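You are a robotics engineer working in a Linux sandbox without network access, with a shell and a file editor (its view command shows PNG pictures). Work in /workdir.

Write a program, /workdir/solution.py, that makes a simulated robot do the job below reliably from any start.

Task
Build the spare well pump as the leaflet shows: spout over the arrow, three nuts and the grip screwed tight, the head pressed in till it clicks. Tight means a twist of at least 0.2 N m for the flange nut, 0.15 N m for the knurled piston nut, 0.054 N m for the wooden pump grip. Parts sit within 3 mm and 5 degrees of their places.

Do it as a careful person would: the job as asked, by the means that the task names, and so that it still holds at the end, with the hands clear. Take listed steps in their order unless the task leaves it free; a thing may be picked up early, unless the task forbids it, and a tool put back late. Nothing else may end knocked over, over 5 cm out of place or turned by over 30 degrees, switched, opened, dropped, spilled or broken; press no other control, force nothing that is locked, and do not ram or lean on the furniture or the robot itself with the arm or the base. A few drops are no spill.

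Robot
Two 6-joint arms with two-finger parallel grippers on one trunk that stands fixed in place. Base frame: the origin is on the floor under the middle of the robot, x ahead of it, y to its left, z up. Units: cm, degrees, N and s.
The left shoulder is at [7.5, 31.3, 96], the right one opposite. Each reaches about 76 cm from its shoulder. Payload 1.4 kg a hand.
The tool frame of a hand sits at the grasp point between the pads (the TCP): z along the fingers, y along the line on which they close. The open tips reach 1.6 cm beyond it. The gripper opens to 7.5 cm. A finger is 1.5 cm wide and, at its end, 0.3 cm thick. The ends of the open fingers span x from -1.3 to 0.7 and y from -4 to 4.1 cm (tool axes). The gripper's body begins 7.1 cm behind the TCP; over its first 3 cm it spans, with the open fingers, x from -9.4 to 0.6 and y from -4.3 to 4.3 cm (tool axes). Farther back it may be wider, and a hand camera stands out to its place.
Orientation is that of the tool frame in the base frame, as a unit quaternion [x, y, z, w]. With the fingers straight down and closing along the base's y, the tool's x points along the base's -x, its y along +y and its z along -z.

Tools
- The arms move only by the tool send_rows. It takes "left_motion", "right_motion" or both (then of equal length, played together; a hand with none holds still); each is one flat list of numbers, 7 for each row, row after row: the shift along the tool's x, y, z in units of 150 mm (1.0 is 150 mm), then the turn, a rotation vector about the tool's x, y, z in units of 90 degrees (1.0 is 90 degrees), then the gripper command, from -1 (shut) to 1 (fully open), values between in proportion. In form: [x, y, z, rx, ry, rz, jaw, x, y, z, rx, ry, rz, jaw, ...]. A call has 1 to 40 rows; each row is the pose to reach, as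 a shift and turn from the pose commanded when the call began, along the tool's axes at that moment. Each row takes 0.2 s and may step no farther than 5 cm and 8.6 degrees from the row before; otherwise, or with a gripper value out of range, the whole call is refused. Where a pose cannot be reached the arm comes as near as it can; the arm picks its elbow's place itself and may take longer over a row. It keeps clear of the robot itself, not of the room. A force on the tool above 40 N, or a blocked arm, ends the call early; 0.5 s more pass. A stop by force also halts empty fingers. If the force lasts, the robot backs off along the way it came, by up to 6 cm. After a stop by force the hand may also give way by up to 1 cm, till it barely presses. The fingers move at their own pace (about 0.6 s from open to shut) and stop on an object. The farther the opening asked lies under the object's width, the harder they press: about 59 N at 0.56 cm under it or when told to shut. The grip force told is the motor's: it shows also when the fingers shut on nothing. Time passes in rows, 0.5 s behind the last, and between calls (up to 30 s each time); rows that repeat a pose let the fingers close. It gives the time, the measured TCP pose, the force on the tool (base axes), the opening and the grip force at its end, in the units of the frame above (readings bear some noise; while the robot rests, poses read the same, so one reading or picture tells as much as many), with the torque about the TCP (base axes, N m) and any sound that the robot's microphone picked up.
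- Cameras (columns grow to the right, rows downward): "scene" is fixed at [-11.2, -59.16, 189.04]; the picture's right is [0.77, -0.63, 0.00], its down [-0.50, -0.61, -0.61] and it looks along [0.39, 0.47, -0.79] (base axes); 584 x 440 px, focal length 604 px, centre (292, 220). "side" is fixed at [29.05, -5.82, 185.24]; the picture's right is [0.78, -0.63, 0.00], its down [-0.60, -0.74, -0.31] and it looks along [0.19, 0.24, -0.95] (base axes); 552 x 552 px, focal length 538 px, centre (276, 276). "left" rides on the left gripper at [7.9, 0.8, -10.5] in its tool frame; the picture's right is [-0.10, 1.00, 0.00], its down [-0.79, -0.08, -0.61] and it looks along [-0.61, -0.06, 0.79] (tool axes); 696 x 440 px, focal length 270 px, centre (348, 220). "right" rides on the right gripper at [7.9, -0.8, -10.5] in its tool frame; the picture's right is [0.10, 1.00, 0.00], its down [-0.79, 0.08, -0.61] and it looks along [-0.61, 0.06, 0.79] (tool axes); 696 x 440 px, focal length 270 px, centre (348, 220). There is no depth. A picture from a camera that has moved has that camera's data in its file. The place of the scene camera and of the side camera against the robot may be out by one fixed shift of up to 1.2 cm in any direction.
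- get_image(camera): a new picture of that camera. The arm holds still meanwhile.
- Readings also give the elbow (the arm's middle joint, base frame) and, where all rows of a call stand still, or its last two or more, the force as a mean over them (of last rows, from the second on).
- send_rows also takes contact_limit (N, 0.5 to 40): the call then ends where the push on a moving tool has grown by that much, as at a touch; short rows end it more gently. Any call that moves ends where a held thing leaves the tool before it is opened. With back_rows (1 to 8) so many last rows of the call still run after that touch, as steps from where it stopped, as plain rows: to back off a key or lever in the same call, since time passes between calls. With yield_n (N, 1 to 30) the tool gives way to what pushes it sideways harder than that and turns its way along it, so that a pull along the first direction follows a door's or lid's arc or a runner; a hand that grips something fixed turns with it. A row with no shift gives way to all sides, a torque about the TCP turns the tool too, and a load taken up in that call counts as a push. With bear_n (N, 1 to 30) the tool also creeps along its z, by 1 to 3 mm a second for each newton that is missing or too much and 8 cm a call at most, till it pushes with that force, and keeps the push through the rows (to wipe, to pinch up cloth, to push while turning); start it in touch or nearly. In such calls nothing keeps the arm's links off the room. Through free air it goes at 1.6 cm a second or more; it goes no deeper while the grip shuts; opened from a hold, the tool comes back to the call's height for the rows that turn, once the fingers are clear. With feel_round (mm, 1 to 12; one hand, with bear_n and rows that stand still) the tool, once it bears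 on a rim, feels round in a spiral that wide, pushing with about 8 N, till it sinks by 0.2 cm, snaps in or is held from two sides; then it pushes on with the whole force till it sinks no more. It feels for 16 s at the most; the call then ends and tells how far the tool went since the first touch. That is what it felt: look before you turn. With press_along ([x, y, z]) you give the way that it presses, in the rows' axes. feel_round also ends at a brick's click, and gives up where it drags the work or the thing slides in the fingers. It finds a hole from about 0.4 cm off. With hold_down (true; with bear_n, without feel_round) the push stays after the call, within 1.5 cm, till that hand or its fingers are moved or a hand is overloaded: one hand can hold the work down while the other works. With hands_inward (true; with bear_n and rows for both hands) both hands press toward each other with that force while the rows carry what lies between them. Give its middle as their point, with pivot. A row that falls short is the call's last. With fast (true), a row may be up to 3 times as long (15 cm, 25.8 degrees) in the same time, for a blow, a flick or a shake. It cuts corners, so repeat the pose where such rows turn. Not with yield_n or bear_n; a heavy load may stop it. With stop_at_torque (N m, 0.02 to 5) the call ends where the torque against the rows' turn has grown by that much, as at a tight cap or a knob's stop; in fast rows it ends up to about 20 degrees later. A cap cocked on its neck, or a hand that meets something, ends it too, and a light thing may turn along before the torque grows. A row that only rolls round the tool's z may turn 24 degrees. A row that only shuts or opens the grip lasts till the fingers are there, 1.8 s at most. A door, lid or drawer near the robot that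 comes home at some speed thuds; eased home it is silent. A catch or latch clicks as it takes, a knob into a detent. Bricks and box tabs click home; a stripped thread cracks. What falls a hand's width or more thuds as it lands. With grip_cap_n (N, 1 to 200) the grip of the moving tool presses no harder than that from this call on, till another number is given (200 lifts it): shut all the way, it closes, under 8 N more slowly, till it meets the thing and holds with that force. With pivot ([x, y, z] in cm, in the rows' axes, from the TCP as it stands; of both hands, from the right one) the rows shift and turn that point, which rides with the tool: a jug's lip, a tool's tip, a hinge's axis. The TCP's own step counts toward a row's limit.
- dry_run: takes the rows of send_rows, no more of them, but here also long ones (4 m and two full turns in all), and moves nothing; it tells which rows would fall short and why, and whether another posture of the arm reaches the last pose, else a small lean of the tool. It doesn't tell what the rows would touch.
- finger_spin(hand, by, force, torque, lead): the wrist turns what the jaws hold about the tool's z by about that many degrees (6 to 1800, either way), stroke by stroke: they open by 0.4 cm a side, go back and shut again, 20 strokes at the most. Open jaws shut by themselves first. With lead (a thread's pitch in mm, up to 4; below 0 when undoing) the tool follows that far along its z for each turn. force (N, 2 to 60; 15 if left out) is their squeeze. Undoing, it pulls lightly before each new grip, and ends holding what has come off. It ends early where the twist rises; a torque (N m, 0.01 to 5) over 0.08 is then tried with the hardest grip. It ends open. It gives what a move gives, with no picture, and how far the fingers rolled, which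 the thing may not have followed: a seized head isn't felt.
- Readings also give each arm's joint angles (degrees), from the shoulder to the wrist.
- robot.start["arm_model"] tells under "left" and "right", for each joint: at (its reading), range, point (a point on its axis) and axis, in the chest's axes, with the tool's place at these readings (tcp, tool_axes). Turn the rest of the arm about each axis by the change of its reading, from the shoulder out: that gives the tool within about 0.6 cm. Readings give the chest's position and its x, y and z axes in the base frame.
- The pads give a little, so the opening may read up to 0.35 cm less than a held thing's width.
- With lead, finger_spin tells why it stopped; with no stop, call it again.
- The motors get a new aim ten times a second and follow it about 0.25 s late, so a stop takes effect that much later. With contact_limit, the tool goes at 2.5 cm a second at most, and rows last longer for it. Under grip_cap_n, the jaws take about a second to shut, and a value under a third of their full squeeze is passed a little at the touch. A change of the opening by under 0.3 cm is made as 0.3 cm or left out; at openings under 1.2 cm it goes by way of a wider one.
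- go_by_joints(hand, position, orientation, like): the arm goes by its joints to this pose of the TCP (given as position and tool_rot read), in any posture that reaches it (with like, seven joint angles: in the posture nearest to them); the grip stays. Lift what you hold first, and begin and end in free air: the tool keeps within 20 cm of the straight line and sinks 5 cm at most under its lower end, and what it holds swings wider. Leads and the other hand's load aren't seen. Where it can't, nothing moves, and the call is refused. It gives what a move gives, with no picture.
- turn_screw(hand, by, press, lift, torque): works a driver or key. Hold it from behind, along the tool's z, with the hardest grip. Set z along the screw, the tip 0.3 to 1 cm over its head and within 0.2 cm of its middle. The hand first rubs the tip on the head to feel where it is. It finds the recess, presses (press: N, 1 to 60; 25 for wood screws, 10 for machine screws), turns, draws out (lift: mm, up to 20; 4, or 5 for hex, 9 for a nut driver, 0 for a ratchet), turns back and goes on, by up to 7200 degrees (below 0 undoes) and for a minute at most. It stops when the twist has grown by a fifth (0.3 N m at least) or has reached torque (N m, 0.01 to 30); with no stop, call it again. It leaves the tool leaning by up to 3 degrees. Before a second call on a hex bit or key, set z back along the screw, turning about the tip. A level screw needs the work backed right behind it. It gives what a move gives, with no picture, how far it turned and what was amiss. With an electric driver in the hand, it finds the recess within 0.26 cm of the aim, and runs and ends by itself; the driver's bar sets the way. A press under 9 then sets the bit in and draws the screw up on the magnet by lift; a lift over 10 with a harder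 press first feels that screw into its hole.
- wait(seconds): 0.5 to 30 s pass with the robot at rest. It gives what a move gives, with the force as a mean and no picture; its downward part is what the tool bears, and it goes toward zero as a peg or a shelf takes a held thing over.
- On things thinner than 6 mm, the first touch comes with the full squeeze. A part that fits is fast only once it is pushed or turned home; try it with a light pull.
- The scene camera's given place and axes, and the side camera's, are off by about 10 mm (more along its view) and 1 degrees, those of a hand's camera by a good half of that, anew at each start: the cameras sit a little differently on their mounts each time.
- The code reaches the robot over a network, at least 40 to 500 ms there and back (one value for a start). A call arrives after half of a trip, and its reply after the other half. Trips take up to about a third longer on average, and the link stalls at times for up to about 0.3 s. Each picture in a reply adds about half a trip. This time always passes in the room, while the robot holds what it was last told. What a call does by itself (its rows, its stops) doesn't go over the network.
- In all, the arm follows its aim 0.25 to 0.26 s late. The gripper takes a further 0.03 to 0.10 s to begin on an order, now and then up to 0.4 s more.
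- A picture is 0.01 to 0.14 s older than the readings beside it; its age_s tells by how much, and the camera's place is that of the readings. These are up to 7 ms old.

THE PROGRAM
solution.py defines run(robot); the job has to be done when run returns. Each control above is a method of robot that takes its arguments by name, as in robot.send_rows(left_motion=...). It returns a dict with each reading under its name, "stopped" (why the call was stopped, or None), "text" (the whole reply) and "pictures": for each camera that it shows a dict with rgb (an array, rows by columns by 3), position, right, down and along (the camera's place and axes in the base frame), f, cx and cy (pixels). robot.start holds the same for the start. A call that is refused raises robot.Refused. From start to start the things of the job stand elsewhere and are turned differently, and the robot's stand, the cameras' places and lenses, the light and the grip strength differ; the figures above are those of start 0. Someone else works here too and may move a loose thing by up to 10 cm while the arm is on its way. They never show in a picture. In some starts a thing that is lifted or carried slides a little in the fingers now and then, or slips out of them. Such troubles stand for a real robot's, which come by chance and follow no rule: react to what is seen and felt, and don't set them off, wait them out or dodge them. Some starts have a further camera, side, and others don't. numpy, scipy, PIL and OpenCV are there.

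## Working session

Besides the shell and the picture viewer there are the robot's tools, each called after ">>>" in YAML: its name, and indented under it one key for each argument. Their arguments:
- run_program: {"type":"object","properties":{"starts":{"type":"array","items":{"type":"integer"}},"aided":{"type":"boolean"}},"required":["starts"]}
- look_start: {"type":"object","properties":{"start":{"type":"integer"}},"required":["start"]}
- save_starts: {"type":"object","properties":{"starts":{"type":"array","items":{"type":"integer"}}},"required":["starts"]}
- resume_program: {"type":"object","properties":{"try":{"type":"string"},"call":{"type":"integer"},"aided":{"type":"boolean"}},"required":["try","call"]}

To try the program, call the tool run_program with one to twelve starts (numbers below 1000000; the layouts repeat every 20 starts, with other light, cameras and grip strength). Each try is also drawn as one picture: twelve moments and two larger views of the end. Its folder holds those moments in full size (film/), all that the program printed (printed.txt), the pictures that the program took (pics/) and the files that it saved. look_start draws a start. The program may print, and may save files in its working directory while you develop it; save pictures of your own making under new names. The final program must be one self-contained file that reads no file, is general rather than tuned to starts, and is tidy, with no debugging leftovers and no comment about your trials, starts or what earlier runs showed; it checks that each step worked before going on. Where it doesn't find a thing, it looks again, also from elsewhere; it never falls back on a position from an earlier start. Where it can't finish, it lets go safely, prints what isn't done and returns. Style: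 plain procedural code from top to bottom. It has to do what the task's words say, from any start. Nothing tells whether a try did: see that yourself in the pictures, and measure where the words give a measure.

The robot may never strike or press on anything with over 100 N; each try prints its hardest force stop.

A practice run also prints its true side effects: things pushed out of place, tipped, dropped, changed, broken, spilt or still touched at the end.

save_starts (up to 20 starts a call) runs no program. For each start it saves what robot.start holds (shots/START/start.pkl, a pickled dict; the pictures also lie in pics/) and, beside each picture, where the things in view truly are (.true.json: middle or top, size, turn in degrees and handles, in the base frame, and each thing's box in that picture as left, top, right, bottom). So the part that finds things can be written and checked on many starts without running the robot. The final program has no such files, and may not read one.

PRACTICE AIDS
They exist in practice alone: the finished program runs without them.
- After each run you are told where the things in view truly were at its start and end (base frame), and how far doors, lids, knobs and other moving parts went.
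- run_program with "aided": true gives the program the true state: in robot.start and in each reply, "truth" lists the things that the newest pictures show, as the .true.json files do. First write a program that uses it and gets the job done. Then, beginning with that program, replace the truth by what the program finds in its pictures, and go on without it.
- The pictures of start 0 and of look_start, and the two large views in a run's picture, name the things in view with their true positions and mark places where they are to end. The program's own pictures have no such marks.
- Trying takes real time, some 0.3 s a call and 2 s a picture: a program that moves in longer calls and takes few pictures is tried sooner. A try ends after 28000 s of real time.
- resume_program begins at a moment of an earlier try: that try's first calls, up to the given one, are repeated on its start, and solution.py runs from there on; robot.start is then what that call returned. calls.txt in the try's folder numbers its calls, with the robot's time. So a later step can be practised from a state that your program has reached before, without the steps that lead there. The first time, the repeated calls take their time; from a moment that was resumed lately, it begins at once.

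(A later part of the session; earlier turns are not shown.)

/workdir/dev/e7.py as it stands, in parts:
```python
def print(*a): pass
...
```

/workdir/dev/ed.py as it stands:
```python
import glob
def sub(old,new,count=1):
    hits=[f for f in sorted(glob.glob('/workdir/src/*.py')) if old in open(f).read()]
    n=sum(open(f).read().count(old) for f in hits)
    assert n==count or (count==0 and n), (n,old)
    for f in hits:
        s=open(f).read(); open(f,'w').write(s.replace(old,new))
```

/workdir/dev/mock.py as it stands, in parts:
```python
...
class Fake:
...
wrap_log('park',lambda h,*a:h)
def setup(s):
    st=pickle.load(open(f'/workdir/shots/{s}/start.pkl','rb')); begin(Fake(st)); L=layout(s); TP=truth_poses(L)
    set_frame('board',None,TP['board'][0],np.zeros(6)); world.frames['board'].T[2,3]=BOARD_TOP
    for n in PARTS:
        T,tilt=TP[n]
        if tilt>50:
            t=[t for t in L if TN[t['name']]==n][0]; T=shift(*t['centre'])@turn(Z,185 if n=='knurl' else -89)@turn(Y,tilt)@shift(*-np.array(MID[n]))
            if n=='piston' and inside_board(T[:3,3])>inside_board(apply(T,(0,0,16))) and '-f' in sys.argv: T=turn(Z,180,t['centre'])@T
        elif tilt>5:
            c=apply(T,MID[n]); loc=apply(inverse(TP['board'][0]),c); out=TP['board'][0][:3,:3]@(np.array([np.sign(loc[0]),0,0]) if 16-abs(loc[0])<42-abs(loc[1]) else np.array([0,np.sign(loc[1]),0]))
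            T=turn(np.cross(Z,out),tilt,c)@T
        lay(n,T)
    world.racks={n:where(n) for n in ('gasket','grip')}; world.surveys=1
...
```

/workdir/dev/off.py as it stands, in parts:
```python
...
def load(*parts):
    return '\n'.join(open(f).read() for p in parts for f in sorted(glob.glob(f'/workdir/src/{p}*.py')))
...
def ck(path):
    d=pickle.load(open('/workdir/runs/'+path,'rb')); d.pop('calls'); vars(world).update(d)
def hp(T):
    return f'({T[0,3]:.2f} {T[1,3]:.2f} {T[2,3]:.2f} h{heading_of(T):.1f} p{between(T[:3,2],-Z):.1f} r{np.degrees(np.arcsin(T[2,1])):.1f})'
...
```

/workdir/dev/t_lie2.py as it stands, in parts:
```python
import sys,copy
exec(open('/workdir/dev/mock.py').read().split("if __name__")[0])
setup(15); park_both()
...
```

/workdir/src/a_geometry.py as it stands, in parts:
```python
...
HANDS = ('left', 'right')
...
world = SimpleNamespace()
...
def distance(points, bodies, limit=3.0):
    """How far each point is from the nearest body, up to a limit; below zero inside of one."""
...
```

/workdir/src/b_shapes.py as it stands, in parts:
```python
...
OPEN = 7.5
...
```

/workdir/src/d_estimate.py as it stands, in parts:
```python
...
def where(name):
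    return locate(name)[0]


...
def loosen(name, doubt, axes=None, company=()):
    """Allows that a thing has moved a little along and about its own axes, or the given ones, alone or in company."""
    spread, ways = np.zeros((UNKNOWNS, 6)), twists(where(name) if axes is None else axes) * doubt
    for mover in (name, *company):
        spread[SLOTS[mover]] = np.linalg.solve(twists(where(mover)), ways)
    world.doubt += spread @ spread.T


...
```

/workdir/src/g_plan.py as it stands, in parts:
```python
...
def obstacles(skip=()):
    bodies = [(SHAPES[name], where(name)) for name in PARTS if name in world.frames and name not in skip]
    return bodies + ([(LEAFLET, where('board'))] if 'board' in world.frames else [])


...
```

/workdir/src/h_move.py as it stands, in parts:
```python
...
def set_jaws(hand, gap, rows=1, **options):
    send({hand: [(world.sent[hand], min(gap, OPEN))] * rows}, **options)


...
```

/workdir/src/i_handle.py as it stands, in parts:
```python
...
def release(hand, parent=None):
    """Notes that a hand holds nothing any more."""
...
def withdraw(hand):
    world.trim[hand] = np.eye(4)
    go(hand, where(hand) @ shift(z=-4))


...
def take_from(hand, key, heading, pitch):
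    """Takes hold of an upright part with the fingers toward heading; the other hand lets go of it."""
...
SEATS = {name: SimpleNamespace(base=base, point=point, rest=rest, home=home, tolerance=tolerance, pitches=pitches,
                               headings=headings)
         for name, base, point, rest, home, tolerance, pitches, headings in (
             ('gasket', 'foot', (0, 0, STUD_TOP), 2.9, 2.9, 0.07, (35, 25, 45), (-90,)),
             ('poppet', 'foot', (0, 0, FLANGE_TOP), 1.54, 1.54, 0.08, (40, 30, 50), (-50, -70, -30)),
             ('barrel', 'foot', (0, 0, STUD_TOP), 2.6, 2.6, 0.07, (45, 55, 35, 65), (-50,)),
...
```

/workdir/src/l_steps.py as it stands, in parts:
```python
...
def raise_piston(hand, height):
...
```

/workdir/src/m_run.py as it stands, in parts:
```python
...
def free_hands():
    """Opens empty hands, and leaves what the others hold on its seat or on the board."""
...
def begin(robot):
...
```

View /workdir/v/a.png

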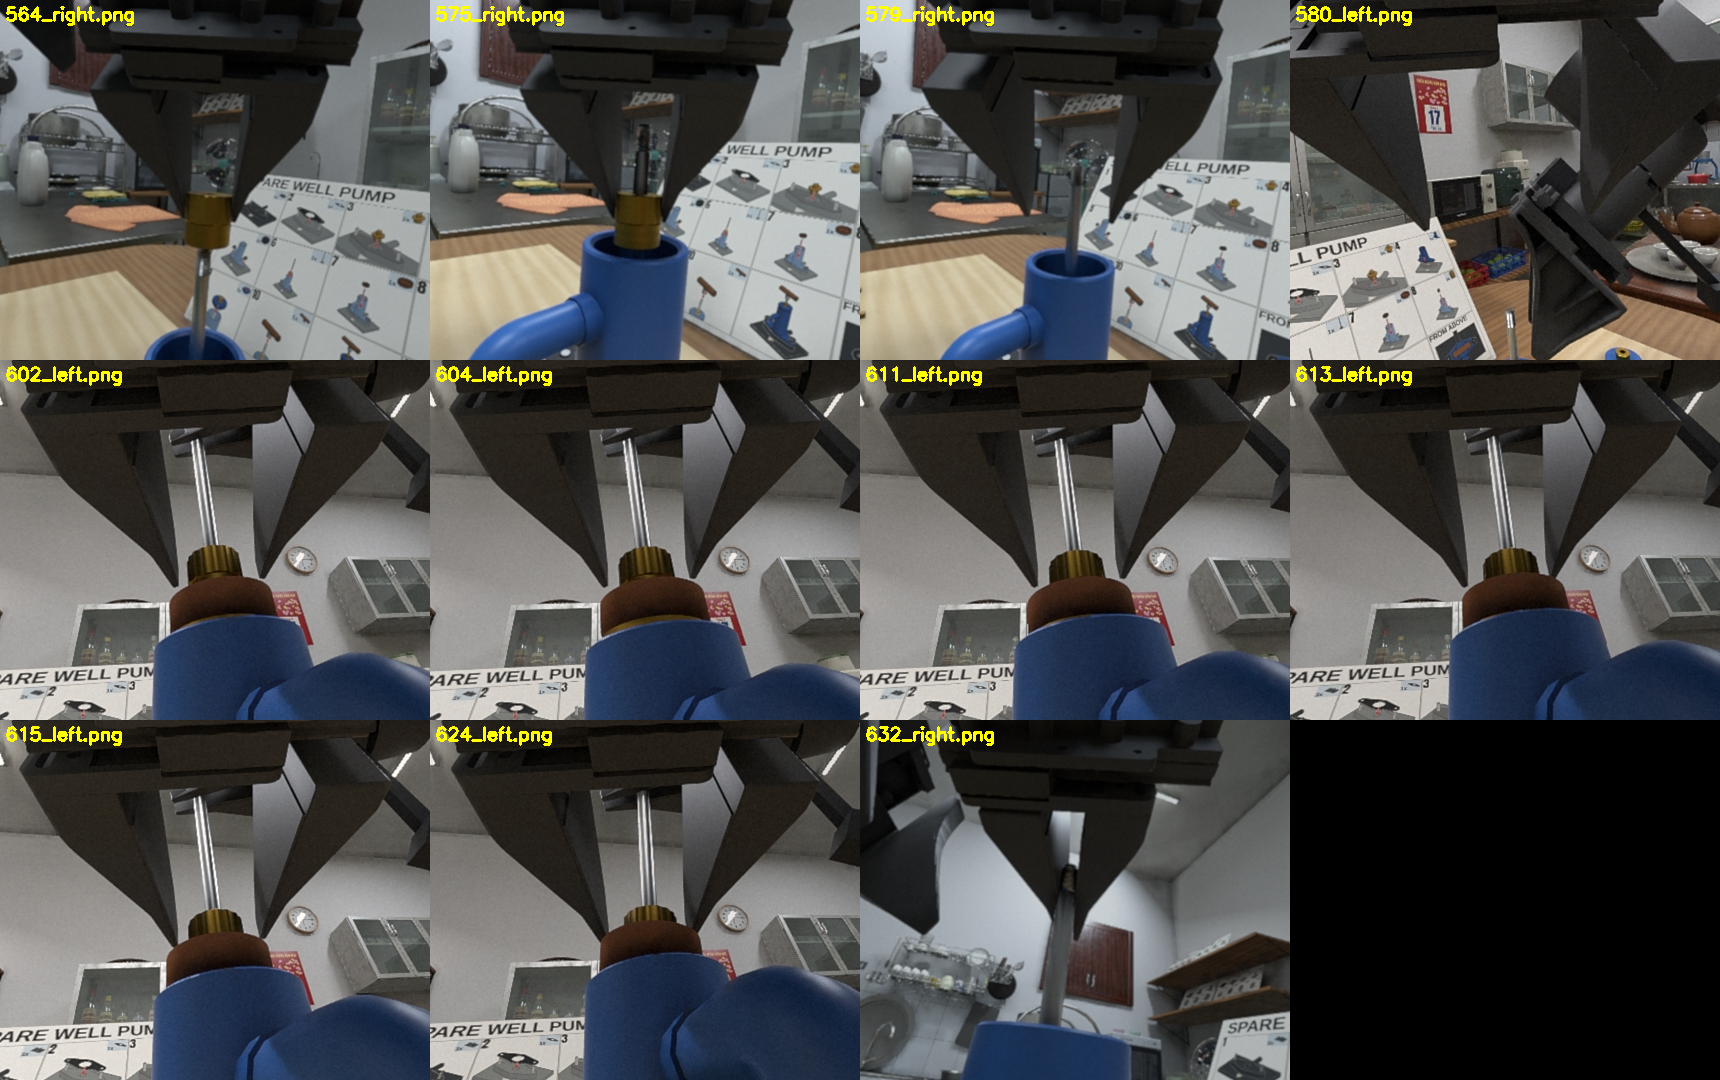

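```bash
cd /workdir; python - <<'E'
import cv2,glob,numpy as np,json
fs=sorted(glob.glob('runs/066_start311/pics/*.png'),key=lambda f:int(f.split('/')[-1].split('_')[0]))
N=[int(f.split('/')[-1].split('_')[0]) for f in fs]
calls=[l.split() for l in open('runs/066_start311/calls.txt') if 'get_image' in l]
fs=[f for f,n in zip(fs,N) if n>0]; print(len(fs),len(calls))
ims=[]
for f,c in zip(fs[::-1],calls[::-1]):
    if 1080<float(c[1])<1250 and not 1120<float(c[1])<1155:
        j=json.load(open(f[:-4]+'.json')); print(f.split('/')[-1],c[:2],j['position'])
        im=cv2.imread(f)[::-1,::-1].copy(); im=cv2.resize(im[0:440,90:610],None,fx=0.7,fy=0.7); cv2.putText(im,f.split('/')[-1]+' '+c[1],(5,20),0,0.6,(0,255,255),2); ims.insert(0,im)
while len(ims)%5: ims.append(0*ims[0])
cv2.imwrite('v/a.png',np.vstack([np.hstack(ims[i:i+5]) for i in range(0,len(ims),5)]))
E
grep -n "^def release" -A16 src/i_handle.py; grep -n "^def take_hold" -A26 src/i_handle.py;  grep -n "^def shut_on" -A16 src/*.py
```

```text
300 300
696_left.png ['638', '1247.3'] [27.28, 12.68, 108.34]
694_left.png ['636', '1244.3'] [22.74, 22.88, 108.67]
692_left.png ['634', '1241.0'] [35.59, 37.46, 104.18]
690_left.png ['632', '1238.0'] [26.86, 49.31, 106.17]
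682_left.png ['624', '1214.7'] [41.51, 7.82, 83.93]
679_left.png ['622', '1204.6'] [41.61, 7.98, 84.06]
677_left.png ['620', '1194.4'] [41.56, 8.15, 83.84]
672_left.png ['615', '1179.5'] [44.18, 16.74, 83.66]
670_left.png ['613', '1175.7'] [30.67, 10.41, 94.2]
669_right.png ['612', '1174.8'] [47.95, -5.66, 97.29]
668_left.png ['611', '1173.8'] [30.67, 10.42, 94.2]
661_right.png ['604', '1160.6'] [47.37, -7.12, 88.53]
659_right.png ['602', '1158.4'] [46.54, -9.52, 88.91]
636_right.png ['580', '1111.8'] [47.63, -8.61, 90.06]
635_left.png ['579', '1111.0'] [30.52, 10.24, 92.12]
632_right.png ['576', '1106.9'] [48.38, -4.9, 89.24]
631_left.png ['575', '1106.0'] [30.52, 10.25, 92.1]
626_left.png ['570', '1095.9'] [41.3, 8.04, 83.95]
624_left.png ['568', '1086.0'] [41.2, 8.18, 83.82]
159:def release(hand, parent=None):
160-    """Notes that a hand holds nothing any more."""
161-    grasp = world.grasp.pop(hand)
162-    if world.frames[grasp.part].parent == hand:
163-        attach(grasp.part, parent)
164-    loosen(grasp.part, (0.1, 0.1, 0.1, 1, 1, 1))
165-    world.seen[grasp.part] = where(grasp.part)
166-    return grasp
167-
168-
169-def let_go(hand, parent=None):
170-    set_jaws(hand, release(hand, parent).opening, 2, grip_cap_n=200)
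171-    withdraw(hand)
172-
173-
174-def withdraw(hand):
175-    world.trim[hand] = np.eye(4)
142:def take_hold(hand, key):
143-    """Shuts the jaws on a part, which then rides with the hand, centred between the pads."""
144-    grasp = GRASPS[key]
145-    if key == 'gasket':
146-        set_jaws(hand, grasp.width - 0.8, 3)
147-    else:
148-        shut_on(hand, grasp, grasp.squeeze)
149-    loosen(grasp.part, (0.06, 0.4, 0.06, 3, 1, 3), where(hand) @ shift(*grasp.pads))
150-    attach(grasp.part, hand)
151-    world.grasp[hand] = grasp
152-    for _ in range(2):
153-        across = where(hand)[:3, 1]
154-        points = apply(where(grasp.part), grasp.point + np.outer((-0.6, 0.6), Z))
155-        learn([across @ point_rows(grasp.part, point, hand) for point in points],
156-              (where(hand)[:3, 3] - points) @ across, (0.05, 0.05))
157-
158-
159-def release(hand, parent=None):
160-    """Notes that a hand holds nothing any more."""
161-    grasp = world.grasp.pop(hand)
162-    if world.frames[grasp.part].parent == hand:
163-        attach(grasp.part, parent)
164-    loosen(grasp.part, (0.1, 0.1, 0.1, 1, 1, 1))
165-    world.seen[grasp.part] = where(grasp.part)
166-    return grasp
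167-
168-
src/i_handle.py:136:def shut_on(hand, grasp, squeeze):
src/i_handle.py-137-    set_jaws(hand, 0.0, 3, grip_cap_n=squeeze)
src/i_handle.py-138-    if abs(world.gap[hand] + 0.15 - grasp.width) > 0.45:
src/i_handle.py-139-        raise Trouble(f'the {grasp.part} is not between the fingers')
src/i_handle.py-140-
src/i_handle.py-141-
src/i_handle.py-142-def take_hold(hand, key):
src/i_handle.py-143-    """Shuts the jaws on a part, which then rides with the hand, centred between the pads."""
src/i_handle.py-144-    grasp = GRASPS[key]
src/i_handle.py-145-    if key == 'gasket':
src/i_handle.py-146-        set_jaws(hand, grasp.width - 0.8, 3)
src/i_handle.py-147-    else:
src/i_handle.py-148-        shut_on(hand, grasp, grasp.squeeze)
src/i_handle.py-149-    loosen(grasp.part, (0.06, 0.4, 0.06, 3, 1, 3), where(hand) @ shift(*grasp.pads))
src/i_handle.py-150-    attach(grasp.part, hand)
src/i_handle.py-151-    world.grasp[hand] = grasp
src/i_handle.py-152-    for _ in range(2):
```

View /workdir/v/a.png

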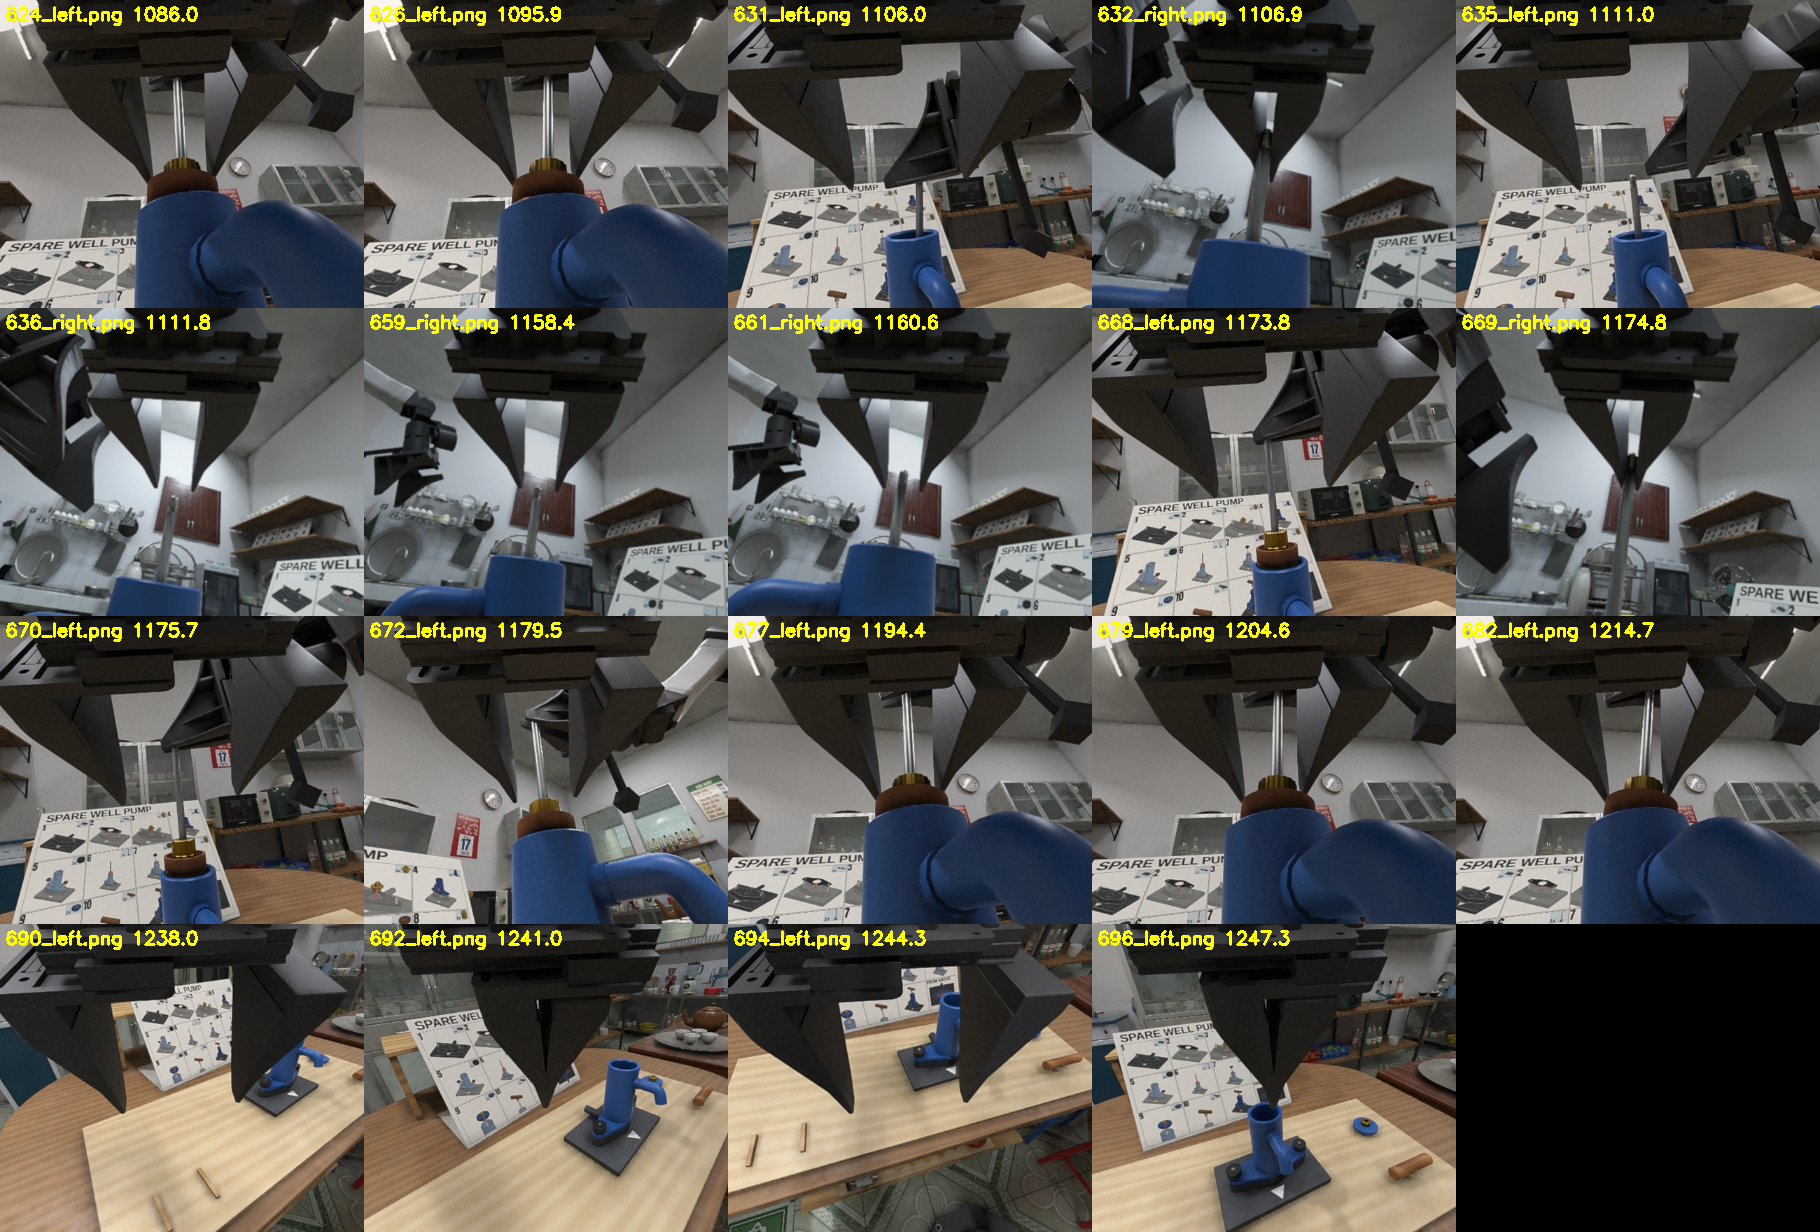

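```bash
cd /workdir/dev; export OMP_NUM_THREADS=1; PYTHONPATH=.:$PYTHONPATH python - <<'E'
from ed import sub
sub('''    """Opens empty hands, and leaves what the others hold on its seat or on the board."""
    for hand in HANDS:
        if hand not in world.grasp and where(hand)[2, 3] < 97 and world.jaw[hand] < OPEN:
            set_jaws(hand, max(world.gap[hand] + 1.4, world.jaw[hand]), 2, grip_cap_n=200)
            withdraw(hand)
''','''    """Opens hands that seem empty where they are, and leaves what the others hold on its seat or on the board."""
    for hand in HANDS:
        if hand not in world.grasp and world.jaw[hand] < OPEN:
            set_jaws(hand, max(world.gap[hand] + 1.4, world.jaw[hand]), 2, grip_cap_n=200)
            if where(hand)[2, 3] < 97 or distance(where(hand)[None, :3, 3], obstacles())[0] < 2:
                withdraw(hand)
''',1)
sub('''    """Turns nuts down their threads until they sink no farther."""''','''    """Turns nuts down their threads until they sink no farther; the seal hides how far the knurled one has got."""''',1)
sub("            if stalled and depths[hand][-1] < SEATS[job.key].home - 0.25:","            if stalled and job.key != 'knurl' and depths[hand][-1] < SEATS[job.key].home - 0.25:",1)
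sub("""    raise_piston('right', 2.6)
""","""    raise_piston('right', 2.6)
    loosen('knurl', (0, 0, 0.12, 0, 0, 0))
""",1)
E
grep -n "^def distance" -A14 ../src/a_geometry.py; cat > t_fh.py <<'E'
import sys; sys.argv=['mock.py']
src=open('/workdir/dev/mock.py').read(); exec(src[:src.index('def setup')])
st=pickle.load(open('/workdir/shots/0/start.pkl','rb')); begin(Fake(st))
world.jaw['right']=0; world.gap['right']=0; world.read['right'][2,3]=101; free_hands(); print('no board',world.jaw)
ck('065_start313/ck_s9.pkl'); world.grasp={}; world.robot=Fake(st)
for h in HANDS: world.robot.T[h]=world.read[h].copy()
take_from('right','piston',70,85); raise_piston('right',-0.9); release('right'); print(hp(where('right')) if 'hp' in globals() else where('right')[:3,3])
free_hands(); print(where('right')[:3,3],world.jaw)
E
(timeout 60 python t_fh.py > /tmp/b.txt 2>&1 &); timeout 100 python mock.py 1; cat /tmp/b.txt; cd ..; for s in 311 317 308 300; do stat -c '%y %n' runs/066_start$s/printed.txt runs/066_start$s/calls.txt | cut -c1-70; done
```

```text
182:def distance(points, bodies, limit=3.0):
183-    """How far each point is from the nearest body, up to a limit; below zero inside of one."""
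184-    result = np.full(len(points), limit)
185-    for body, T in bodies:
186-        for solid in body.solids:
187-            away = points - apply(T, solid.middle)
188-            near = np.nonzero(np.einsum('ij,ij->i', away, away) < (solid.radius + limit) ** 2)[0]
189-            if len(near):
190-                local = (points[near] - T[:3, 3]) @ T[:3, :3]
191-                result[near] = np.minimum(result[near], (local @ solid.normals.T - solid.offsets).max(1))
192-    return result
1 ok LOW[-1.   2.9]reach/travel sq45 sq0 foot [52.8  2. ] -180 t915 calls 336 looks 215 cpu 24
no board {'left': 7.5, 'right': 1.4}
(51.24 3.22 103.95 h69.5 p85.9 r-0.8)
[ 49.84  -0.56 104.21] {'left': 7.5, 'right': 2.03}
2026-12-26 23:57:02.541063143 +0000 runs/066_start311/printed.txt
1970-01-01 00:00:00.000000000 +0000 runs/066_start311/calls.txt
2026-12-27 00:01:34.385074609 +0000 runs/066_start317/printed.txt
1970-01-01 00:00:00.000000000 +0000 runs/066_start317/calls.txt
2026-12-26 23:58:26.843069001 +0000 runs/066_start308/printed.txt
1970-01-01 00:00:00.000000000 +0000 runs/066_start308/calls.txt
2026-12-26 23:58:12.034840459 +0000 runs/066_start300/printed.txt
1970-01-01 00:00:00.000000000 +0000 runs/066_start300/calls.txt
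```

```bash
cd /workdir; cat src/[a-z]*.py > solution.py; python -m py_compile solution.py && cp solution.py v/tidy_17.py; diff v/tidy_16.py solution.py
```

```text
1981c1981
<     """Turns nuts down their threads until they sink no farther."""
---
>     """Turns nuts down their threads until they sink no farther; the seal hides how far the knurled one has got."""
1996c1996
<             if stalled and depths[hand][-1] < SEATS[job.key].home - 0.25:
---
>             if stalled and job.key != 'knurl' and depths[hand][-1] < SEATS[job.key].home - 0.25:
2288a2289
>     loosen('knurl', (0, 0, 0.12, 0, 0, 0))
2612c2613
<     """Opens empty hands, and leaves what the others hold on its seat or on the board."""
---
>     """Opens hands that seem empty where they are, and leaves what the others hold on its seat or on the board."""
2614c2615
<         if hand not in world.grasp and where(hand)[2, 3] < 97 and world.jaw[hand] < OPEN:
---
>         if hand not in world.grasp and world.jaw[hand] < OPEN:
2616c2617,2618
<             withdraw(hand)
---
>             if where(hand)[2, 3] < 97 or distance(where(hand)[None, :3, 3], obstacles())[0] < 2:
>                 withdraw(hand)
```

>>> run_program:
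  starts: [311,301]

```text
start 311: the program ran to its end; ended at 1653 s after 885 calls; force stops 1, the hardest at 48 N; side effects: none; picture: runs/067_start311/film.png
truly, at the start (base frame, cm): pump foot middle [57.3, 12.2, 76.4], turned -90.0 degrees; rubber gasket middle [40.9, 41.4, 74.1], turned -90.0 degrees; brass poppet middle [53.5, 25.8, 74.8], turned 109.0 degrees; pump barrel middle [54.3, 41.3, 79.4], turned -90.0 degrees; pump piston middle [35.8, -27.9, 81.4], turned 174.0 degrees; leather seal middle [36.0, -18.0, 73.9], turned 158.0 degrees; flange nut middle [41.1, 10.3, 74.0], turned 161.0 degrees; flange nut middle [45.5, 18.8, 74.0], turned 162.0 degrees; knurled piston nut middle [37.3, -2.0, 74.5], turned -155.0 degrees; pump head middle [54.4, -21.8, 74.6], turned -90.0 degrees; wooden pump grip middle [41.4, -19.7, 75.1], turned -90.0 degrees; pump board middle [50.7, 12.3, 73.2], turned -90.0 degrees
truly, at the end (base frame, cm): pump foot middle [52.0, 4.5, 76.4], turned -85.0 degrees; rubber gasket middle [51.4, 4.4, 76.9], turned 94.0 degrees; brass poppet middle [51.4, 4.4, 76.8], turned 52.0 degrees; pump barrel middle [48.9, 4.2, 83.3], turned -85.0 degrees; pump piston middle [51.4, 4.4, 87.5], turned -143.0 degrees; flange nut middle [51.9, -2.1, 78.7], turned -139.0 degrees; flange nut middle [50.8, 11.1, 78.7], turned 29.0 degrees; knurled piston nut middle [51.4, 4.5, 82.3], turned 49.0 degrees; pump head middle [51.5, 4.4, 90.3], turned -127.0 degrees; wooden pump grip middle [51.5, 4.4, 96.3], turned -86.0 degrees
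The pump is built.

start 301: the program ran to its end; ended at 1217 s after 834 calls; force stops 0; side effects: none; picture: runs/067_start301/film.png
truly, at the start (base frame, cm): pump foot middle [53.6, 2.0, 76.4], turned -90.0 degrees; rubber gasket middle [37.0, 31.0, 74.1], turned -90.0 degrees; brass poppet middle [46.6, 19.7, 74.8], turned -60.0 degrees; pump barrel middle [50.4, 31.0, 79.4], turned -90.0 degrees; pump piston middle [43.6, -35.5, 81.4], turned 82.0 degrees; leather seal middle [61.3, -24.3, 73.9], turned -168.0 degrees; flange nut middle [43.6, 12.4, 74.0], turned -70.0 degrees; flange nut middle [36.2, 2.9, 74.0], turned 74.0 degrees; knurled piston nut middle [41.3, -11.0, 74.5], turned 5.0 degrees; pump head middle [51.0, -32.0, 74.6], turned -90.0 degrees; wooden pump grip middle [38.0, -30.0, 75.1], turned -90.0 degrees; pump board middle [47.0, 2.0, 73.2], turned -90.0 degrees
truly, at the end (base frame, cm): pump foot middle [53.7, 2.0, 76.4], turned -90.0 degrees; rubber gasket middle [53.1, 2.1, 76.9], turned 90.0 degrees; brass poppet middle [53.1, 1.9, 76.8], turned -113.0 degrees; pump barrel middle [50.4, 2.1, 83.3], turned -90.0 degrees; pump piston middle [53.0, 2.1, 87.5], turned 152.0 degrees; leather seal middle [53.0, 2.1, 81.4], turned -52.0 degrees; flange nut middle [53.1, 8.6, 78.7], turned 176.0 degrees; flange nut middle [53.1, -4.6, 78.7], turned 50.0 degrees; knurled piston nut middle [52.9, 2.0, 82.3], turned 5.0 degrees; pump head middle [53.0, 2.1, 90.2], turned -121.0 degrees; wooden pump grip middle [53.1, 2.1, 96.3], turned 89.0 degrees
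While trying to turn the grip in line with the studs: the piston is not between the fingers.
While trying to turn the grip in line with the studs: the piston is not between the fingers.
The pump is built.
```

```bash
cd /workdir; cmp solution.py runs/067_start311/solution.py && echo same
```

```text
same
```

View /workdir/runs/067_start311/film.png

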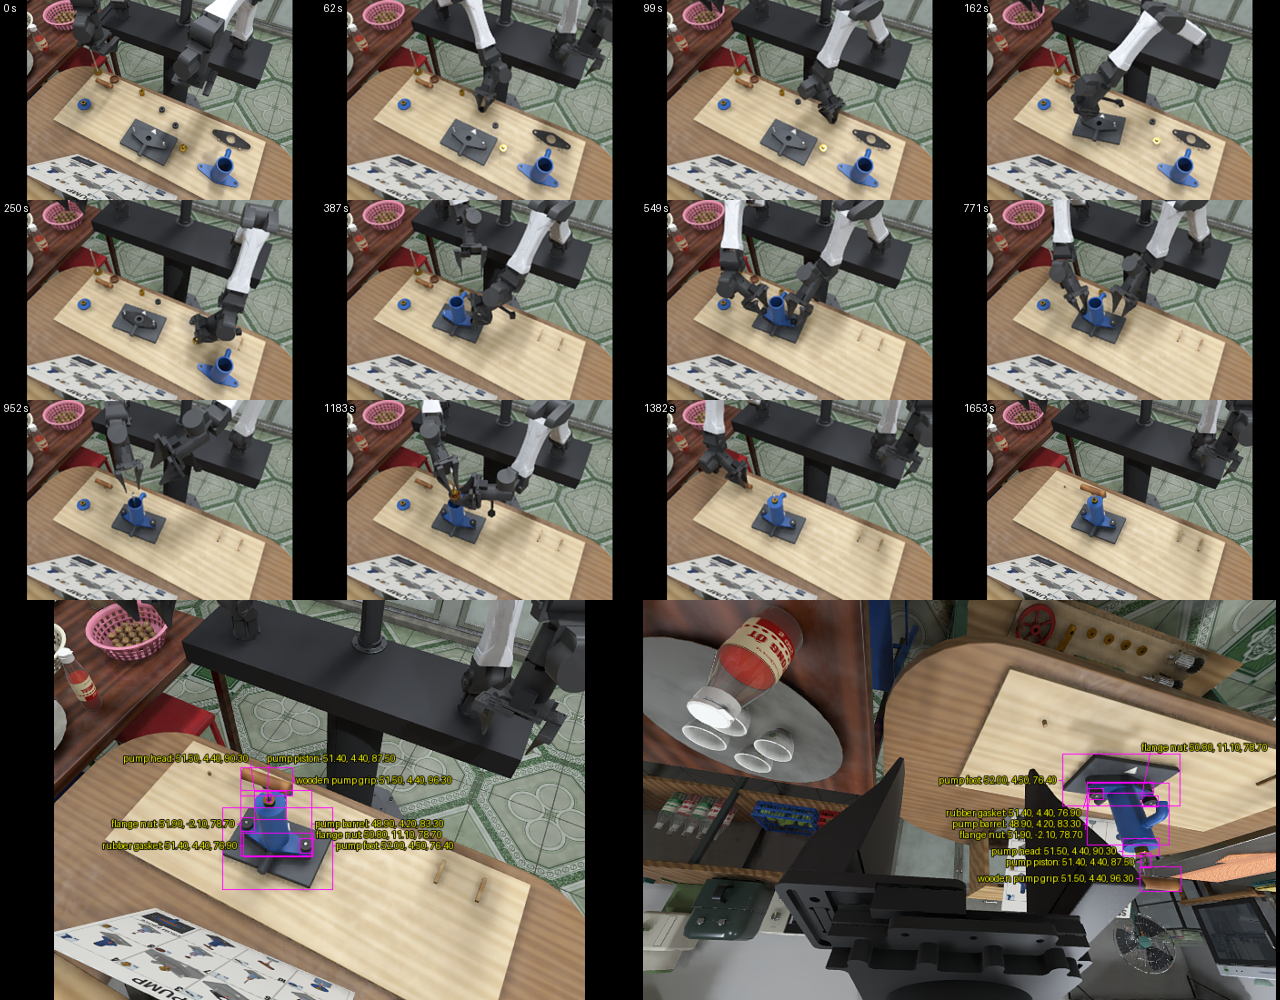

